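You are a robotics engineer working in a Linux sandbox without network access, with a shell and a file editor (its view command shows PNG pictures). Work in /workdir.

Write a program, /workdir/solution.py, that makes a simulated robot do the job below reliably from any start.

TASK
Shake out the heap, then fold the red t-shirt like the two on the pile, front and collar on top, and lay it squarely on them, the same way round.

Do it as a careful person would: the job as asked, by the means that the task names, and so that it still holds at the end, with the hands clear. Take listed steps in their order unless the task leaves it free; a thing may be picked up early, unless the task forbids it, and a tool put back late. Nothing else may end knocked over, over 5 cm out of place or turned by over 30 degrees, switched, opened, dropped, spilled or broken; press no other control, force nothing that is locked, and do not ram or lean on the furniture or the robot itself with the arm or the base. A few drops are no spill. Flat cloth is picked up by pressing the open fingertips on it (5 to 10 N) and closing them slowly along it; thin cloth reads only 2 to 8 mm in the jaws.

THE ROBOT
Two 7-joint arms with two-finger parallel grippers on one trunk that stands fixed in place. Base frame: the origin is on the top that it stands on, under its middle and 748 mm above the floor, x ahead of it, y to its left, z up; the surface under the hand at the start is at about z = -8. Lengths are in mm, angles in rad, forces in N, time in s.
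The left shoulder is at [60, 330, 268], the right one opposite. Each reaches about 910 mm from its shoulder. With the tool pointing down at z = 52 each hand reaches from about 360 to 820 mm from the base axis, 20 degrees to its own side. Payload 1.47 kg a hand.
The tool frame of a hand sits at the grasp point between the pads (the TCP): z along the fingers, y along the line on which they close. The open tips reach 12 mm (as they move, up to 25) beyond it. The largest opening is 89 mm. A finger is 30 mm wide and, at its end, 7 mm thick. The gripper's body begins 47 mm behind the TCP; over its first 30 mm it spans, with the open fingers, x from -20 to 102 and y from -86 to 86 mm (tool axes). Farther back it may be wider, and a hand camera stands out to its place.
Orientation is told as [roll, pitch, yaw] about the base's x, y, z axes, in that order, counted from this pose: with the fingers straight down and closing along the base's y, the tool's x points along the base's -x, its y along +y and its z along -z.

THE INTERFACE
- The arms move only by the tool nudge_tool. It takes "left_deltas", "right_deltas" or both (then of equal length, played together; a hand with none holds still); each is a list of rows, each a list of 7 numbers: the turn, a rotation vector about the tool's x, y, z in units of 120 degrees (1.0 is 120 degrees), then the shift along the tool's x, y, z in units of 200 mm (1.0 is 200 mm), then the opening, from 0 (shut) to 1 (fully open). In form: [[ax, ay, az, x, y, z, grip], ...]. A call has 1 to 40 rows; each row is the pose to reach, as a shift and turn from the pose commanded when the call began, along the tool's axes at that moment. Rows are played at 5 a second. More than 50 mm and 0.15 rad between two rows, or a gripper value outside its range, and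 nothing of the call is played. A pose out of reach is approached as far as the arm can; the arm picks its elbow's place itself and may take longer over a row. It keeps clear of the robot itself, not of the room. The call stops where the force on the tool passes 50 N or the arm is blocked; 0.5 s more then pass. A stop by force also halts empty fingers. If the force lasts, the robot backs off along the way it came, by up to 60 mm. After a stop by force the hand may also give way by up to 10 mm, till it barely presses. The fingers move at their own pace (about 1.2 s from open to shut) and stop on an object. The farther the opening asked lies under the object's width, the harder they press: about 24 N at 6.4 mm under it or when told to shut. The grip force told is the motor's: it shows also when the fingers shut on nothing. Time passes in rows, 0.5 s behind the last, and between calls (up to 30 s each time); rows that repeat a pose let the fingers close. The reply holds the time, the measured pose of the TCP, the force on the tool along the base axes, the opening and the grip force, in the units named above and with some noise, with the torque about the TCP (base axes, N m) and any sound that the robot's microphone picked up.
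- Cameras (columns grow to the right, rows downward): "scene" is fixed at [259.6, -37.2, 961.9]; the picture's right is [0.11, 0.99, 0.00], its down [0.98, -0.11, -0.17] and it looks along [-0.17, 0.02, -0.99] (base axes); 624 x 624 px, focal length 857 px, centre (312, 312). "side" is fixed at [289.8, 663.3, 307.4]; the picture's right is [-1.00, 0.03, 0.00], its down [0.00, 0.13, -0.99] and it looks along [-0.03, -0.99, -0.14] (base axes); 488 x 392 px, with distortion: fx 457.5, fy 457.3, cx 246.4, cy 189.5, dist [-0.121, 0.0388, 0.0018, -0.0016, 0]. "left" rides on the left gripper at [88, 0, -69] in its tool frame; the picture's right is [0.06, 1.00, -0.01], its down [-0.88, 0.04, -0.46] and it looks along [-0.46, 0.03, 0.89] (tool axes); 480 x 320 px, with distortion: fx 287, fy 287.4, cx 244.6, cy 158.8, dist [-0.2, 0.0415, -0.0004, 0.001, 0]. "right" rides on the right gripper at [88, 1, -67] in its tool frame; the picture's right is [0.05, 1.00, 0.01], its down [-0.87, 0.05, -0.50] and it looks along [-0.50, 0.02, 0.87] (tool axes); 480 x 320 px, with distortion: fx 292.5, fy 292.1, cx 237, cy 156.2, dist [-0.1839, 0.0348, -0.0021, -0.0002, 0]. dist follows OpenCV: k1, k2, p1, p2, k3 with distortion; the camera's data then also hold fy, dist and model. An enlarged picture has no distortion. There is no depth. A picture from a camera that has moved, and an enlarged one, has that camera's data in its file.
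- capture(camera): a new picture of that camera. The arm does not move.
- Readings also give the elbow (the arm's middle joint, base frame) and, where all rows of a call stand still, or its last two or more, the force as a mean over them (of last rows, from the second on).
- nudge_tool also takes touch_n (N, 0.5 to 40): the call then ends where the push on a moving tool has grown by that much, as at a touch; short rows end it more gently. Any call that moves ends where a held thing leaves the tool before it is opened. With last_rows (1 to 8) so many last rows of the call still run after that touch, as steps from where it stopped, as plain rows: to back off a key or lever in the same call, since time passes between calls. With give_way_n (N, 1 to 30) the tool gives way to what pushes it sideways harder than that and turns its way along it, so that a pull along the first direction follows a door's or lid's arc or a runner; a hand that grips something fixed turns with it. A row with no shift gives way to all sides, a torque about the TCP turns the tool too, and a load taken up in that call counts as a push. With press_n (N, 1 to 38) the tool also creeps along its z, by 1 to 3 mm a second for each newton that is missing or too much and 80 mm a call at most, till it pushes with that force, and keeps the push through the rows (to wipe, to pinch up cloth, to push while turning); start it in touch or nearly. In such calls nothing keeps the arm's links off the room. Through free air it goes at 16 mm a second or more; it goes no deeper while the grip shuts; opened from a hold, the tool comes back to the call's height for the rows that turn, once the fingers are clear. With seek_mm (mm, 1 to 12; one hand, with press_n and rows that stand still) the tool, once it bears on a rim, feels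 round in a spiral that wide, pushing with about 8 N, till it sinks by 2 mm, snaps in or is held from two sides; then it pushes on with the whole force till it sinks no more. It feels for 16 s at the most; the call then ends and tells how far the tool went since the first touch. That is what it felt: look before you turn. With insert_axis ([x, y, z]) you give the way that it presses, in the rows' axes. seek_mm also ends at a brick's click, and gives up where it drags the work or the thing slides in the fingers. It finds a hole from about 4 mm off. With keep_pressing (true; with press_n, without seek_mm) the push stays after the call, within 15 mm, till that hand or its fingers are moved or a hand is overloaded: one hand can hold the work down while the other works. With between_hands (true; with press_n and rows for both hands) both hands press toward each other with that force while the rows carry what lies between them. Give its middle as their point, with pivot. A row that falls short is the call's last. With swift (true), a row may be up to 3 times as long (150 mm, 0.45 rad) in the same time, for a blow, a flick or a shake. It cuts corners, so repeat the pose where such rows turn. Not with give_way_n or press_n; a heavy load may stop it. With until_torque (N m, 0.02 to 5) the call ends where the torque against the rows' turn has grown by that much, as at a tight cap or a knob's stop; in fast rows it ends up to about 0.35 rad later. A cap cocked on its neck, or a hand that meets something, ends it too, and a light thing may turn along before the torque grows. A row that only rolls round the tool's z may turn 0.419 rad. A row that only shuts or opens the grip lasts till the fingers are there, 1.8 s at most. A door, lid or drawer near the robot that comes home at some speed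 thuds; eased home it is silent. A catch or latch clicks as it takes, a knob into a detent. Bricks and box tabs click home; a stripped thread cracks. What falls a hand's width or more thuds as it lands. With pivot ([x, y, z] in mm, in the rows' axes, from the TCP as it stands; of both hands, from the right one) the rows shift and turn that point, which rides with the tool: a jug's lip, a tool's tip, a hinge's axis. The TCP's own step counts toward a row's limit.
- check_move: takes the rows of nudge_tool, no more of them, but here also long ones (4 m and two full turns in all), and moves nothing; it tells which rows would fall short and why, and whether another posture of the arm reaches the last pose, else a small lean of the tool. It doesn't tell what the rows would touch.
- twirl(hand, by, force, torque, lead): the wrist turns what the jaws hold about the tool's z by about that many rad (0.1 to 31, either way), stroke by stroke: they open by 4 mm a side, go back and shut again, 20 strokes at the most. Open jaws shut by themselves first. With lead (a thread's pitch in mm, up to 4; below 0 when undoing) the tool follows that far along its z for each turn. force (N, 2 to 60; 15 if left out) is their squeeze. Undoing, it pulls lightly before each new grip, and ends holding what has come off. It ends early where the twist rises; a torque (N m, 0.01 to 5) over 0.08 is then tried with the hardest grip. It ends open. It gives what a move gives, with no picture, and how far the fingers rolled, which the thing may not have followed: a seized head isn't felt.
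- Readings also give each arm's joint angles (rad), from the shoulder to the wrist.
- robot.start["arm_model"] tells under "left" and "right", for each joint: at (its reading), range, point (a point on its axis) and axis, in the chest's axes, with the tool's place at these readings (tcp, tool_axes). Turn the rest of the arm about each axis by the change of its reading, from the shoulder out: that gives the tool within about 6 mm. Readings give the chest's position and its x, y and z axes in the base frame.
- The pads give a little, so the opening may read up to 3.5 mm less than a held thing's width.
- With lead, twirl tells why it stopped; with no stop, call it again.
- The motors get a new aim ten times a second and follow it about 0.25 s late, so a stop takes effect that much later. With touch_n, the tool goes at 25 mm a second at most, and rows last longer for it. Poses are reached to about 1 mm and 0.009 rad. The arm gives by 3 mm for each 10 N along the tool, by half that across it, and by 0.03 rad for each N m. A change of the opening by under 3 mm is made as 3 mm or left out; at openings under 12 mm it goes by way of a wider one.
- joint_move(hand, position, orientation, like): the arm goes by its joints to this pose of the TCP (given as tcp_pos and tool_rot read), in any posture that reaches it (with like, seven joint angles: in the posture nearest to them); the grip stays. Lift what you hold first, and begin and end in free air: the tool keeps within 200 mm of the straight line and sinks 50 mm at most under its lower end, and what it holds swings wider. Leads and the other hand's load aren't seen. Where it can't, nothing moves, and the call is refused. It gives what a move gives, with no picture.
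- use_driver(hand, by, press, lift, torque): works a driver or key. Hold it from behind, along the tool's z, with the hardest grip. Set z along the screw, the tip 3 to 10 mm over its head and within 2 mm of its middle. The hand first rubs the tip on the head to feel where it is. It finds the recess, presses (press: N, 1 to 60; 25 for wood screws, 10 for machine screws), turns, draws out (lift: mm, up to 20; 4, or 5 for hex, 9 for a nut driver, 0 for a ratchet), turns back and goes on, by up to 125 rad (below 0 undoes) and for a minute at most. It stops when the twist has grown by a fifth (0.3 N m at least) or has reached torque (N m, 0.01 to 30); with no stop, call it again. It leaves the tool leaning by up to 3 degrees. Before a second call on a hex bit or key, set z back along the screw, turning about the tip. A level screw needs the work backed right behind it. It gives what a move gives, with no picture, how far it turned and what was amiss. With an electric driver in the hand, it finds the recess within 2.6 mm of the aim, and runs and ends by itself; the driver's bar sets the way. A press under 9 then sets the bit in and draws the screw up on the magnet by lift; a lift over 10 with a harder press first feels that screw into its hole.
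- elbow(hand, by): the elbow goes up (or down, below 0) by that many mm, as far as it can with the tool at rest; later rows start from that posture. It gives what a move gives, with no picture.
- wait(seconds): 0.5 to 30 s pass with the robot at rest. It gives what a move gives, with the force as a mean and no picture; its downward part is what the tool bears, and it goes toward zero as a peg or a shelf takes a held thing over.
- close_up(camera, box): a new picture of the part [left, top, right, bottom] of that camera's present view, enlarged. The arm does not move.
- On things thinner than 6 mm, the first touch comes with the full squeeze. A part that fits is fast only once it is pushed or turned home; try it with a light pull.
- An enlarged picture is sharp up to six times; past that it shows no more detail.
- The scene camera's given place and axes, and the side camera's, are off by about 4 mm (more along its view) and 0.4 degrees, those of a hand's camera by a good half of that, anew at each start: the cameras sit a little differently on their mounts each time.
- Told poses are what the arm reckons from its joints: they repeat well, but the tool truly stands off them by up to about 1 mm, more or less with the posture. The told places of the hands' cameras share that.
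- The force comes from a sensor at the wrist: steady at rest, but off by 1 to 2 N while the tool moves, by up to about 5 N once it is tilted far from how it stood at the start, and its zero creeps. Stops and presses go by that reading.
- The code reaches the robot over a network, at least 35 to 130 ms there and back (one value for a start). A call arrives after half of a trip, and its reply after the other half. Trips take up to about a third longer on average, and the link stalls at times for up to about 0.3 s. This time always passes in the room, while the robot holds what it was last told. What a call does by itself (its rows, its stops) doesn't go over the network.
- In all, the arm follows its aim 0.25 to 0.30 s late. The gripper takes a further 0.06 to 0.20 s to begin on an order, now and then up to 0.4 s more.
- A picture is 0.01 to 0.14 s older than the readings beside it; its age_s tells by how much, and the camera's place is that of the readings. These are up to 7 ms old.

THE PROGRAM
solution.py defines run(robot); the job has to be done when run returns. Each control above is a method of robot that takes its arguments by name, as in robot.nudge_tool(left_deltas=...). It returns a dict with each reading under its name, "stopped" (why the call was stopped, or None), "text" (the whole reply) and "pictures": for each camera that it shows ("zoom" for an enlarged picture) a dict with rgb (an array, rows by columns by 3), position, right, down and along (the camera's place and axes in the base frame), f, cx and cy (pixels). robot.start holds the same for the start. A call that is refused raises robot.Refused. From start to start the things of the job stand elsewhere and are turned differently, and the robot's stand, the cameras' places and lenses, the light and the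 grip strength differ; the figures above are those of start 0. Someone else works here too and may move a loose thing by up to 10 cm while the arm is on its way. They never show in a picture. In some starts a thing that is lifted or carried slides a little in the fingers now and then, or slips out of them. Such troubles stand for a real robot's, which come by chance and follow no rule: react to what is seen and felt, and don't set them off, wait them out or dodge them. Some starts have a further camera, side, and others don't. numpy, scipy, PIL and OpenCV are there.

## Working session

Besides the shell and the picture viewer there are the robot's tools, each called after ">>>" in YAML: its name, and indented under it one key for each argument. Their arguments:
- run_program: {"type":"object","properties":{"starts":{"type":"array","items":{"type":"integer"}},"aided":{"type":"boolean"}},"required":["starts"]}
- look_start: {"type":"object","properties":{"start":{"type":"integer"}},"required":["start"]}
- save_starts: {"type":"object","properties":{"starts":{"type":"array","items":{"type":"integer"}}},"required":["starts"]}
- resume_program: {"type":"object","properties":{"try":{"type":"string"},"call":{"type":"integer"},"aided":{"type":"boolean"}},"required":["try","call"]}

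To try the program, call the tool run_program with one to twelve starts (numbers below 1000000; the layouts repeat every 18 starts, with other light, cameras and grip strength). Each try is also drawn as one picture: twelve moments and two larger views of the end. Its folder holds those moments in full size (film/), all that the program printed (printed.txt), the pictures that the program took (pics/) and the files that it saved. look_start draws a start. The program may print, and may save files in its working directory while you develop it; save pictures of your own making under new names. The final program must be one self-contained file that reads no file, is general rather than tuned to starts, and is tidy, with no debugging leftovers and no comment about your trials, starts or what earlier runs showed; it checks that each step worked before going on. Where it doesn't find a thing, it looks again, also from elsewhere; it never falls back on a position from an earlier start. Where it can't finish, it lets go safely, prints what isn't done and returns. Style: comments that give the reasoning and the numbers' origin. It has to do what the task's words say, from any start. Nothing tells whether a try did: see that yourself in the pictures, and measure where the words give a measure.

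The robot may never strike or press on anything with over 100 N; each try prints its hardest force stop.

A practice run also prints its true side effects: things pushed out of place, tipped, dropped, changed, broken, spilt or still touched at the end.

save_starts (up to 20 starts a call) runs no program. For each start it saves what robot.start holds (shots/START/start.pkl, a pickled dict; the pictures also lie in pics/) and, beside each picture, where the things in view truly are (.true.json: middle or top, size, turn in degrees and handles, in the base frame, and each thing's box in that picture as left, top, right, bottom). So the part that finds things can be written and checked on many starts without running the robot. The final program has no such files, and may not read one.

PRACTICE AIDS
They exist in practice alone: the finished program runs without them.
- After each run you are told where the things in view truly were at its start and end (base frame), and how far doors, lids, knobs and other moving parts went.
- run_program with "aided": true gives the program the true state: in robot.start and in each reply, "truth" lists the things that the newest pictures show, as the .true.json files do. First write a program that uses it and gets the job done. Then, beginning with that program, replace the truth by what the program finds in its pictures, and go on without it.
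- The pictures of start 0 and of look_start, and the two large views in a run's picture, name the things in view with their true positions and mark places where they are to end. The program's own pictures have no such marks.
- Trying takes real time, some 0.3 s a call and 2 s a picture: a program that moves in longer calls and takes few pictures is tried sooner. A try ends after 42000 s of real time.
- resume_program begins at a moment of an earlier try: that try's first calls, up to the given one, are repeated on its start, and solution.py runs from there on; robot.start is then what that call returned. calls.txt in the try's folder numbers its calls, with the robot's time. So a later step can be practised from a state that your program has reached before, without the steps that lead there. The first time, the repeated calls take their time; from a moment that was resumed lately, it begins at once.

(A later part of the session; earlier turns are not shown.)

View /workdir/tmp/a.png

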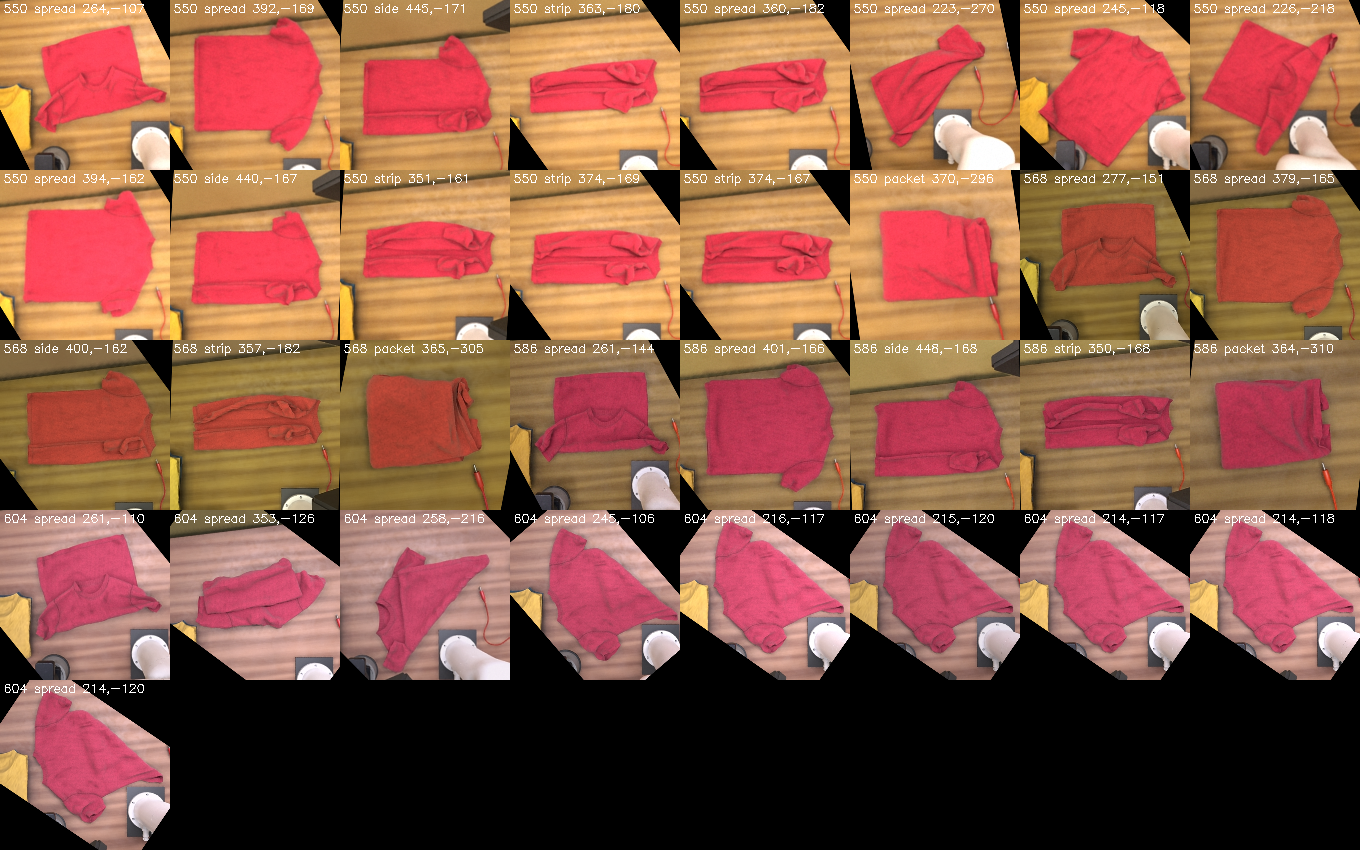

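```bash
cd /workdir && wc -l src/*.py && cat build.sh var.py && cat src/a_head.py
```

```text
    85 src/a_head.py
   447 src/b_see.py
   468 src/c_arm.py
   482 src/d_plan.py
   708 src/e_job.py
    15 src/z_dev.py
  2205 total
#!/bin/bash
# ./build.sh -> final ; ./build.sh dev [extra.py] -> with log
cd /workdir
(cat src/[a-e]_*.py; echo; echo 'def say(*a): pass'; echo 'tag = say') > parts.py
if [ "$1" = dev ]; then cat src/[a-e]_*.py $2 devlog.py src/z_dev.py > solution.py
else cat src/[a-e]_*.py | grep -v '#D$' > solution.py; fi
python3 -m py_compile solution.py && wc -l solution.py
VAR = dict(hem_rise=[14], rise=[16], pat=[6])
PAR.update(tries=2, loops=9)
"""Shake out a heaped red t-shirt, fold it like those on the pile and lay it on them.

Lengths are in mm and angles in rad, in the base frame.
"""
import collections
import contextlib
import copy
import functools
import itertools
import time

import cv2
import numpy as np
from scipy import ndimage
from scipy.spatial.transform import Rotation

PI = np.pi
HANDS = ("left", "right")
SIDE = {"left": 1, "right": -1}
OTHER = {"left": "right", "right": "left"}
SHOULDER = {h: np.array([60.0, 330.0 * SIDE[h], 268.0]) for h in HANDS}
FULL_OPEN = 88.8
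PAR = dict(hem_in=25, carry_in=28, taut=2, loops=9, bite=31, tilt=0.25, roll=11, redo=0, tries=2, hem_rise=14, rise=16, end=38, pat=6, sleeve_rise=16)


class Setback(Exception):
    """A step did not work; the shirt has to be looked at anew."""


class Missed(Setback):
    """A grip failed. Once put back, the shirt may lie as it did before."""


class Impossible(Exception):
    """The job cannot go on."""


# ---------------------------------------------------------------- plane geometry

def heading(angle):
    return np.stack([np.cos(angle), np.sin(angle)], -1)


def angle_of(v):
    return np.arctan2(v[..., 1], v[..., 0])


def left_of(v):
    return np.array([-v[1], v[0]])


def norm(v):
    return np.linalg.norm(v, axis=-1)


def unit(v):
    return v / np.maximum(norm(v), 1e-9)[..., None]


def dot(a, b):
    return (a * b).sum(-1)


def distances(a, b):
    """From each of the points a to each of the points b."""
    pa, pb = a.reshape(-1, a.shape[-1]), b.reshape(-1, b.shape[-1])
    squares = dot(pa, pa)[:, None] + dot(pb, pb) - 2 * pa @ pb.T
    return np.sqrt(np.maximum(squares, 0)).reshape(a.shape[:-1] + b.shape[:-1])


def wrap(angle, period=2 * PI):
    return (angle + period / 2) % period - period / 2


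def excess(value, scale):
    """A soft limit: nothing below zero, 1 at `scale`, growing as the square."""
    return (np.maximum(value, 0) / scale) ** 2


def limit(beyond, warning):
    """The cost of going `beyond` a limit: it sets in `warning` before it, is 3 at the limit and
    soars past it."""
    return 3 * excess(beyond + warning, warning) + excess(beyond, warning / 60)
```

```bash
cd /workdir && cat src/c_arm.py
```

```text
# ---------------------------------------------------------------- the arms' geometry
# A pose is [x, y, z, yaw, lean_x, lean_y, opening]: x and y of the middle between the
# fingertips, z of their lowest corner, a yaw that is never wrapped (so that a straight line
# between two poses turns the wrist the allowed way round), and the way the wrist leans.

def tip_reach(opening):
    """How far the tips stand beyond the TCP: they swing on 55 mm links, from 12 mm when open
    to 25 mm when nearly shut."""
    return np.sqrt(55.0 ** 2 - (35.5 - (FULL_OPEN - opening) / 2) ** 2) - 30.0


def tool_axes(pose):
    flat = np.reshape(pose, (-1, 7))
    zero = np.zeros(len(flat))
    turn = (Rotation.from_rotvec(np.stack([-flat[:, 5], flat[:, 4], zero], 1))
            * Rotation.from_rotvec(np.stack([zero, zero, flat[:, 3]], 1)))
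    return (turn.as_matrix() * [-1, 1, -1]).reshape(np.shape(pose)[:-1] + (3, 3))


def tcp_offset(pose, axes):
    """From a pose's x, y, z to its TCP. A tip is 7 mm thick, and about 24 mm of the finger's
    30 mm width are left between its bevels."""
    opening = pose[..., 6]
    offset = -tip_reach(opening)[..., None] * axes[..., 2]
    offset[..., 2] += 12 * abs(axes[..., 2, 0]) + (opening / 2 + 7) * abs(axes[..., 2, 1])
    return offset


def shifted(pose, by=(0, 0), up=0.0, opening=None):
    pose = pose + [by[0], by[1], up, 0, 0, 0, 0]
    if opening is not None:
        pose[6] = opening
    return pose


def turned(poses, about, angle):
    """The poses turned about an upright axis."""
    turn = heading(angle + np.array([0, PI / 2]))
    return np.column_stack([(poses[:, :2] - about) @ turn + about, poses[:, 2], poses[:, 3] + angle,
                            poses[:, 4:6] @ turn, poses[:, 6]])


def resting(hand, bearing):
    """A pose in the middle of all the joints' ranges, at that bearing from the shoulder. The
    fingers point a little inward, so that the camera does not stand out beyond the wrist."""
    return np.array([*(SHOULDER[hand][:2] + 245 * heading(bearing)), 390, PI + bearing, *(0.3 * heading(bearing)), FULL_OPEN])


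PARKED = {hand: resting(hand, 0.75 * SIDE[hand]) for hand in HANDS}     # out of the other's view

# Links as in robot.start["arm_model"]: shoulder to elbow, elbow to wrist, the wrist's sideways
# step, and from there to the TCP. The elbow is set off, so that the axes of upper arm and
# forearm make these angles with their chords.
UPPER_ARM, FOREARM, WRIST_STEP, HAND_LENGTH = 297.7, 351.2, 76.0, 247.0
UPPER_SKEW, FOREARM_SKEW = 0.177, 0.222

# Balls that cover fingers, knuckles (2), camera, gripper (2), flange, wrist, forearm (3), elbow
# and upper arm, with 10 mm or so to spare. Only the first nine can meet the robot's trunk.
BALL_RADII = np.array([24, 40, 40, 30, 52, 48, 52, 58, 58, 60, 64, 72, 72.0])
WRIST, OUTER_BALLS, ELBOW = 7, 9, 11
# x, y, z, radius of the space that the controller keeps a hand out of: round both arms' columns
# and shoulders, and round the mast between them, which leans backwards.
MAST_BALLS = np.array([[10, 0, 50, 62], [60, 0, 55, 35]] + [[-0.2 * z, 0, z, 37] for z in range(130, 900, 60)])
TRUNK_BALLS = {hand: np.array([[60, y, z, 97] for y in (330, -330) for z in (20, 80, 140, 200)]
                              + [[*SHOULDER[hand], 97], [*SHOULDER[OTHER[hand]], 121], *MAST_BALLS]) for hand in HANDS}


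def trunk_gap(balls, trunk):
    gaps = (distances(balls, trunk[:, :3]) - trunk[:, 3]).min(-1)
    return (gaps - BALL_RADII[:gaps.shape[-1]]).min(-1)


def arm_balls(hand, elbow, forearm, wrist, tcp, x, y, z):
    return np.stack([tcp, tcp - 65 * z + 32 * y, tcp - 65 * z - 32 * y, tcp + 88 * x - 69 * z,
                     tcp - 125 * z - 8 * x, tcp - 185 * z, tcp - HAND_LENGTH * z, wrist, wrist - 90 * forearm,
                     wrist - 180 * forearm, wrist - 270 * forearm, elbow, (elbow + SHOULDER[hand]) / 2], -2)


def raised_elbow(shoulder, wrist):
    """Where the elbow is at its highest, and its hinge's axis."""
    stretch, line = norm(wrist - shoulder)[..., None], unit(wrist - shoulder)
    hinge = unit(np.cross([0, 0, 1], line))
    along = np.clip((stretch ** 2 + UPPER_ARM ** 2 - FOREARM ** 2) / (2 * stretch), -UPPER_ARM, UPPER_ARM)
    return shoulder + along * line + np.sqrt(UPPER_ARM ** 2 - along ** 2) * np.cross(line, hinge), hinge


def arm_shape(hand, poses):
    """The arm's balls and joint angles with the elbow up, and a cost for nearing its limits."""
    axes = tool_axes(poses)
    x, y, z = axes[..., 0], axes[..., 1], axes[..., 2]
    tcp = poses[..., :3] + tcp_offset(poses, axes)
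    flange = tcp - HAND_LENGTH * z
    shoulder = SHOULDER[hand]
    step = unit((flange - shoulder) * [1, 1, 0]) + [0, 0, 1]
    for _ in range(3):      # the wrist's step lies in the plane of forearm and tool
        step = unit(step - dot(step, z)[..., None] * z)
        wrist = flange - WRIST_STEP * step
        elbow, hinge = raised_elbow(shoulder, wrist)
        chord = unit(wrist - elbow)
        forearm = np.cos(FOREARM_SKEW) * chord + np.sin(FOREARM_SKEW) * np.cross(hinge, chord)
        step = forearm + 0.2 * step
    step, stretch, outward = unit(flange - wrist), norm(wrist - shoulder), np.cross(hinge, [0, 0, 1])
    nominal = poses[..., 3] - angle_of(flange - shoulder) - PI
    roll = nominal + wrap(np.arctan2(dot(y, step), dot(x, step)) - nominal)
    upper, fore = (np.arctan2(dot(v, outward), v[..., 2]) for v in (elbow - shoulder, forearm))
    bend = np.cross(step, z)
    twist = np.arctan2(dot(np.cross(hinge, bend), forearm), dot(hinge, bend))
    mirror = -SIDE[hand]
    joints = np.stack([mirror * angle_of(outward), upper - UPPER_SKEW, 0 * upper, fore - upper + UPPER_SKEW,
                       mirror * twist, np.arctan2(dot(forearm, step), dot(forearm, z)), -mirror * roll], -1)
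    balls = arm_balls(hand, elbow, forearm, wrist, tcp, x, y, z)
    cost = (limit(stretch - 636, 40)                        # the arm is straight at 649
            + limit(170 - stretch, 90)                      # and folded up tight at 145
            + limit(100 - dot(wrist - shoulder, outward), 140)      # the shoulder's singular pose
            + limit(abs(roll) - 2.95, 0.5)                  # the last joint ends at 3.05
            + limit(abs(twist) - 1.9, 0.8)
            + limit(5 - trunk_gap(balls[..., :OUTER_BALLS, :], TRUNK_BALLS[hand]), 35))
    return balls, joints, cost


def arms_gap(a, b):
    """The clearance between each of one arm's shapes and each of the other's."""
    return ((distances(a, b) - BALL_RADII).min(3) - BALL_RADII[:, None]).min(1)


class Choices:
    """The best few of the poses among which one hand may choose at one moment."""

    def __init__(self, hand, poses, cost, room, spare=0.0):
        balls, _, strain = arm_shape(hand, poses)
        cost = cost + strain + room.cost(balls, spare)
        best = np.argsort(cost)[:26]
        self.poses, self.balls, self.cost = poses[best], balls[best], cost[best]
        self.room, self.spare = room, spare

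    def beside(self, right):
        """The cost of each pairing of these, the left hand's, with the right hand's. Hands that
        have passed each other leave the elbows no leeway, however they lean."""
        return (self.cost[:, None] + right.cost + limit(self.spare - arms_gap(self.balls, right.balls), 35)
                + excess(right.poses[:, 1] - self.poses[:, [1]] - 10, 9))


# Leans as (sideways, along the jaw): where the fingertips press on the cloth both have to touch,
# so there the hand may only lean sideways.
PRESSING_LEANS = np.outer(np.linspace(-0.45, 0.45, 7), [1, 0])
FREE_LEANS = np.array([lean for lean in itertools.product(np.linspace(-1.05, 1.05, 15), np.linspace(-1, 1, 9))
                       if np.hypot(*lean) < 1.2])


class Station:
    """A place that the fingertips pass. `jaw` is the direction in which they close, give or
    take half a turn. Where they let go, the hand should lean by `lean`."""

    def __init__(self, xy, z, jaw, opening=0.0, lean=None, pressing=False, tilt=0.0):
        self.pose = np.array([xy[0], xy[1], z, jaw - PI / 2, 0, 0, opening], float)
        leans = PRESSING_LEANS + (0, tilt) if pressing else FREE_LEANS
        self.leans = leans @ heading(np.array([jaw - PI / 2, jaw]))
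        self.cost = ((leans / (0.3 if pressing else 0.8)) ** 2).sum(1)
        if lean is not None:
            self.cost += ((leans[:, 1] - lean @ heading(jaw)) / 0.4) ** 2

    def choices(self, hand, turn, room):
        poses = np.tile(self.pose, (len(self.leans), 1))
        poses[:, 3] += turn
        poses[:, 4:6] = self.leans
        return Choices(hand, poses, self.cost, room)


class Nudge(Station):
    """Where two fingertips, side by side, bear against an edge that faces `out`. The hand leans
    away from it, so that they get under whatever overhangs."""

    def __init__(self, xy, z, out):
        super().__init__(xy, z, angle_of(left_of(out)), 56)       # they fit between a collar's peaks
        leans = np.array(list(itertools.product(np.linspace(0.8, -0.1, 7), (0, 0.08, -0.08))))
        self.leans, self.cost = leans @ [out, left_of(out)], excess(abs(leans - (0.8, 0)), (0.25, 0.05)).sum(1)


def change_cost(hand, old, new):
    """From each of some Choices to each of the next. Leaning along the jaw only bends held cloth,
    but a change of the sideways lean wrings it. Halfway, the wrist must not meet the shoulder, nor
    push the elbow into a wall."""
    before, after = (dot(choices.poses[:, 4:6], heading(choices.poses[:, 3])) for choices in (old, new))
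    change = distances(old.poses[:, 4:6], new.poses[:, 4:6])
    halfway = (old.balls[:, None, WRIST] + new.balls[:, WRIST]) / 2
    away, elbow = halfway - SHOULDER[hand], raised_elbow(SHOULDER[hand], halfway)[0]
    return (1.5 * change ** 2 + excess(change - 0.8, 0.1) + 7 * abs(before[:, None] - after) + excess(165 - norm(away), 2)
            + excess(100 - norm(away[..., :2]), 2) + excess(BALL_RADII[ELBOW] - new.room.off_back(elbow), 1))


def smoothest(left, right):
    """The cheapest way through two hands' lists of Choices, changes of lean counted in."""
    total, trail, last = 0.0, [], None
    for pair in zip(left, right):
        if last:
            a, b = map(change_cost, HANDS, last, pair)
            first = total[:, None, :] + a[:, :, None]
            second = first.min(0)[:, :, None] + b
            trail.append((first.argmin(0), second.argmin(1)))
            total = second.min(1)
        total, last = total + pair[0].beside(pair[1]), pair
    picks = [np.unravel_index(total.argmin(), total.shape)]
    for from_left, from_right in reversed(trail):
        i, j = picks[0]
        picks.insert(0, (from_left[i, from_right[i, j]], from_right[i, j]))
    plan = {hand: np.array([choices.poses[pick[k]] for choices, pick in zip(track, picks)])
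            for k, (hand, track) in enumerate(zip(HANDS, (left, right)))}
    # The arms may also meet between two Stations.
    between = [arm_shape(hand, np.linspace(poses, np.vstack([poses[1:], poses[-1:]]), 4)[1:3].reshape(-1, 1, 7))[0]
               for hand, poses in plan.items()]
    return total.min() + excess(-min(arms_gap(*pair).min() for pair in zip(*between)), 0.6), plan


AWKWARD, UNSAFE = 120, 450      # costs of a plan that goes up to some limits, and beyond them
EXTRA_STEP = 150                # and of having to handle the shirt once more


def plan_tracks(tracks, room, begun=None):
    """Share two lists of Stations out between the hands. For each way of doing so, and each way
    round that the jaws can face, find the leans that keep the arms in range and clear. Hands that
    have `begun`, at these poses, have only one way left. Yields (cost, {hand: poses}), best first."""
    ways = {}
    for (index, track), hand in itertools.product(enumerate(tracks), HANDS):
        middle = np.mean([s.pose[3] - angle_of(s.pose[:3] - SHOULDER[hand]) - PI for s in track])
        first = wrap(middle, PI) - middle
        turns = [first, first - PI * np.sign(first + middle)]
        if begun:
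            change = begun[hand] - track[0].pose
            turns = [change[3]] if norm(change[:2]) < 1 else []
        ways[index, hand] = [[s.choices(hand, turn, room) for s in track] for turn in turns]
    # What the hands cost singly is a lower bound, so most pairings never need working out.
    queue = [(sum(c.cost[0] for c in left + right), (left, right)) for index in (0, 1)
             for left in ways[index, "left"] for right in ways[1 - index, "right"]]
    while queue:
        cost, way = queue.pop(np.argmin([cost for cost, _ in queue]))
        if isinstance(way, dict):
            yield cost, way
        else:
            queue.append(smoothest(*way))


def single_handed(stations, room):
    """The cost of these Stations to the hand that is better placed for them, that hand, and its
    poses at those that it reaches with ease."""
    ways = [(hand, [station.choices(hand, turn * PI, room) for station in stations]) for hand in HANDS for turn in range(-1, 4)]
    hand, way = min(ways, key=lambda way: sum(min(choices.cost[0], 100) for choices in way[1]))
    easy = [choices for choices in way if choices.cost[0] < 50]
    return sum(choices.cost[0] for choices in easy) + UNSAFE * (len(way) - len(easy)), hand, [choices.poses[0] for choices in easy]


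def stand_off(poses, room, up):
    """Poses above these, in air free enough for the joints to take their own way from there."""
    offsets = [np.zeros(2)] + [size * heading(k * PI / 4) for size in (40, 80) for k in range(8)]
    left, right = (Choices(hand, np.array([shifted(poses[hand], by, up) for by in offsets]),
                           norm(np.array(offsets)) / 200, room, spare=50) for hand in HANDS)
    table = left.beside(right)
    i, j = np.unravel_index(table.argmin(), table.shape)
    return {"left": left.poses[i], "right": right.poses[j]}


# ---------------------------------------------------------------- moving

class Arms:
    """Moves the hands through poses. Rows count from the pose last commanded, so that pose is
    kept here and drawn towards the readings whenever the hand bears no load."""

    def __init__(self, robot, room):
        self.robot, self.room = robot, room
        self.reading = robot.start
        self.pose = {h: self.measured(h, robot.start[h + "_gripper_width"]) for h in HANDS}
        self.trail = []         # the pairs of poses passed since the last pinch

    def measured(self, hand, opening):
        tcp = np.array(self.reading[hand + "_tcp_pos"], float)
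        turn = Rotation.from_euler("xyz", self.reading[hand + "_tool_rot"])
        up = turn.apply([0, 0, 1])
        lean = up[:2] / np.sinc(np.arccos(min(1.0, up[2])) / PI)
        yaw = angle_of((Rotation.from_rotvec([lean[1], -lean[0], 0]) * turn).apply([1, 0, 0]))
        # The last joint reads 0 with the camera facing away from the shoulder.
        near = (angle_of(tcp + HAND_LENGTH * up - SHOULDER[hand]) + PI
                + SIDE[hand] * self.reading[hand + "_joint angles"][6])
        pose = np.array([0, 0, 0, near + wrap(yaw - near), lean[0], lean[1], min(opening, FULL_OPEN)])
        pose[:3] = tcp - tcp_offset(pose, tool_axes(pose))
        return pose

    def width(self, hand):
        return self.reading[hand + "_gripper_width"]

    def force(self, hand):
        return np.array(self.reading[hand + "_force"], float)

    def rows(self, paths):
        rows = {}
        for hand, path in paths.items():
            poses = np.array([self.pose[hand], *path])
            axes = tool_axes(poses)
            tcp = poses[:, :3] + tcp_offset(poses, axes)
            turns = Rotation.from_matrix(axes[0].T @ axes[1:]).as_rotvec() / np.radians(120)
            grips = np.clip(poses[1:, 6:] / FULL_OPEN, 0, 1)
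            rows[hand + "_deltas"] = np.hstack([turns, (tcp[1:] - tcp[0]) @ axes[0] / 200, grips]).tolist()
        return rows

    def can(self, paths):
        try:
            return "would fall short" not in self.robot.check_move(**self.rows(paths))["text"]
        except self.robot.Refused:
            return False

    def play(self, paths, **options):
        """One call, a row for each pose. Tells whether the hands got to the last one."""
        self.reading = self.robot.nudge_tool(**self.rows(paths), **options)
        arrived = not self.reading["stopped"]
        for hand, path in paths.items():
            seen = self.measured(hand, path[-1][6])
            error = seen - path[-1]
            error[3] = wrap(error[3])
            if "press_n" in options:
                self.pose[hand] = shifted(seen, up=-0.3 * options["press_n"])    # it gives 0.3 mm/N
            elif self.reading["stopped"] or norm(error[:3]) > 8 or norm(error[3:6]) > 0.07:
                self.pose[hand] = seen
                arrived = False
            else:
                self.pose[hand] = seen - error * (0.7 if norm(self.force(hand)) < 2 else 1.0)
        return arrived

    def move(self, paths, stride=45.0):
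        """Go through the poses on straight lines, `stride` mm to a row (one figure, or one for
        each leg). A row that falls short ends its call, so the rest is then tried again."""
        legs = len(next(iter(paths.values())))
        rows, at = {hand: [] for hand in paths}, {hand: self.pose[hand] for hand in paths}
        for leg, pace in enumerate(np.broadcast_to(stride, legs)):
            change = {hand: paths[hand][leg] - at[hand] for hand in paths}
            count = int(np.ceil(max(max(1, norm(c[:3]) / pace, np.hypot(c[3], norm(c[4:6])) / 0.12)
                                    for c in change.values())))
            for hand in paths:
                rows[hand] += [at[hand] + change[hand] * k / count for k in range(1, count + 1)]
                at[hand] = paths[hand][leg]
        misses = 0
        while rows[hand]:
            count, lagging = self.safe_rows({h: rows[h][:40] for h in paths})
            part = {h: rows[h][:count] for h in paths}
            trouble = None
            if not self.play(part, swift=misses > 0):
                off = sum(norm((np.array(part[h]) - self.pose[h]) * [1, 1, 1, 200, 200, 200, 0]) for h in paths)
                count, misses = off.argmin() + 1, misses + 1
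                trouble = self.trouble() or (Setback("an arm fell short") if off.min() > 45 or misses > 8 else None)
                lagging = max(paths, key=lambda h: norm(self.reading[h + "_elbow"] - arm_shape(h, self.pose[h])[0][ELBOW]))
            self.trail += [{**self.pose, **{h: part[h][k] for h in paths}} for k in range(count - bool(trouble))]
            if trouble:
                raise trouble
            if lagging:
                with contextlib.suppress(self.robot.Refused):
                    self.reading = self.robot.elbow(hand=lagging, by=150)
            rows = {h: rows[h][count:] for h in paths}

    def trouble(self):
        """What stopped the last call. Cloth that was only pressed on also counts as held, so its
        leaving open fingers is no trouble."""
        reason = self.reading["stopped"]
        if reason and "left the tool" in reason:
            return Missed(reason) if min(pose[6] for pose in self.pose.values()) == 0 else None
        return reason and Setback(reason)

    def safe_rows(self, paths):
        """The controller moves the joints as little as it can, so an elbow lags behind and sinks
        to one side. Gives how many rows can run before that brings it near a wall, the mast or
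        the other arm, and whose elbow has then to be raised."""
        joints = {hand: np.array(self.reading[hand + "_joint angles"]) for hand in HANDS}
        for count, poses in enumerate(zip(*paths.values()), 1):
            for hand, pose in zip(paths, poses):
                joints[hand] = self.step_joints(hand, joints[hand], pose)
            real = {hand: self.balls(hand, joints[hand][None]) for hand in HANDS}
            ideal = {**real, **{hand: arm_shape(hand, pose[None])[0] for hand, pose in zip(paths, poses)}}
            lags = {hand: norm(real[hand] - ideal[hand]).max() for hand in HANDS}
            if count > 1 and max(lags.values()) > 30 and self.hazard(**real) > self.hazard(**ideal) + 5:
                return count, max(lags, key=lags.get)
        return count, None

    def hazard(self, left, right, spare=0.0):
        both = np.concatenate([left, right])
        gap = min(arms_gap(left, right).min(), trunk_gap(both, MAST_BALLS).min())
        return self.room.cost(both, spare).max() + limit(-gap, 35)

    def clear_poses(self, paths):
        """Through how many of their poses the arms keep clear of the room and of each other."""
        shapes = [arm_shape(hand, np.array(paths[hand]))[0] for hand in HANDS]
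        return np.cumprod([self.hazard(left[None], right[None]) < UNSAFE for left, right in zip(*shapes)]).sum()

    def step_joints(self, hand, joints, pose):
        goal = tool_axes(pose)
        for _ in range(2):
            (points,), (axes,) = self.links(hand, joints[None])
            jacobian = np.hstack([np.cross(axes[:7], points[7] - points[:7]) / 1000, axes[:7]]).T
            error = np.r_[(pose[:3] + tcp_offset(pose, goal) - points[7]) / 1000,
                          Rotation.from_matrix(goal @ axes[7:]).as_rotvec()]
            joints = joints + np.linalg.pinv(jacobian, 0.002) @ error
        return joints

    def open_wide(self):
        """Open fingers hide the least from a hand's camera."""
        if min(pose[6] for pose in self.pose.values()) < FULL_OPEN - 3:
            self.move({hand: [shifted(pose, opening=FULL_OPEN)] for hand, pose in self.pose.items()})

    def links(self, hand, postures):
        """For each posture, points on the joints' axes and the TCP; those axes and the tool's."""
        model = self.robot.start["arm_model"][hand]
        angles = postures - model["at"]
        points = np.tile(np.array([*model["point"], model["tcp"]]) + [0, 0, SHOULDER[hand][2]], (len(angles), 1, 1))
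        axes = np.tile(np.array([*model["axis"], *model["tool_axes"]], float), (len(angles), 1, 1))
        for k in range(7):
            turn = Rotation.from_rotvec(-axes[:, k] * angles[:, [k]]).as_matrix()
            points[:, k + 1:] = (points[:, k + 1:] - points[:, [k]]) @ turn + points[:, [k]]
            axes[:, k + 1:] = axes[:, k + 1:] @ turn
        return points, axes

    def balls(self, hand, postures):
        points, axes = self.links(hand, postures)
        return arm_balls(hand, points[:, 3], -SIDE[hand] * axes[:, 4], points[:, 5], points[:, 7],
                         axes[:, 7], axes[:, 8], axes[:, 9])

    def routes(self, hand, pose):
        """(cost, poses) by which the joints can get there, best first. Their way bulges, so a
        stretched or folded arm may have to take a middling posture before it swings round."""
        now, other = (np.array(self.reading[h + "_joint angles"]) for h in (hand, OTHER[hand]))
        obstacle = self.balls(OTHER[hand], other[None])
        bearings = np.clip(-SIDE[hand] * np.array([now[0] + now[2], arm_shape(hand, pose)[1][0], 0]), -1, 1)
        vias = [shifted(resting(hand, bearing), opening=pose[6]) for bearing in bearings]
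        routes = []
        for poses in [[pose], [*vias[:2], pose]] + [[via, pose] for via in vias]:
            joints = [now] + [arm_shape(hand, p)[1] for p in poses]
            balls = self.balls(hand, np.concatenate([np.linspace(a, b, 12) for a, b in zip(joints, joints[1:])]))
            routes.append((self.hazard(balls, obstacle, spare=25) + 3 * len(poses), poses))
        return sorted(routes, key=lambda item: item[0])

    def swing(self, hand, pose):
        """One move by the joints. Tells whether the controller found a way."""
        axes, joints = tool_axes(pose), arm_shape(hand, pose)[1]
        if abs(joints - self.reading[hand + "_joint angles"]).max() < 0.02:
            return True
        try:
            self.reading = self.robot.joint_move(
                hand=hand, position=(pose[:3] + tcp_offset(pose, axes)).tolist(), like=joints.tolist(),
                orientation=Rotation.from_matrix(axes * [-1, 1, -1]).as_euler("xyz").tolist())
        except self.robot.Refused:
            return False
        self.pose[hand] = self.measured(hand, pose[6])
        if self.reading["stopped"]:
            raise Setback(self.reading["stopped"])
        return True

    def swing_round(self, hand, pose):
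        routes = self.routes(hand, pose)
        say('   route', hand, [round(c) for c, _ in routes])  #D
        return any(all(self.swing(hand, via) for via in poses) for cost, poses in routes if cost < routes[0][0] + AWKWARD)

    def reach(self, goals):
        """Go through free air by the joints, which also puts the elbows up, as the plans expect.
        The hand with the clearer way goes first."""
        goals = {hand: shifted(pose, opening=self.pose[hand][6]) for hand, pose in goals.items()}
        while goals:
            order = sorted(goals, key=lambda hand: self.routes(hand, goals[hand])[0][0])
            arrived = next((hand for hand in order if self.swing_round(hand, goals[hand])), None)
            if arrived:
                del goals[arrived]
            else:
                self.move({order[0]: [goals.pop(order[0])]})
```

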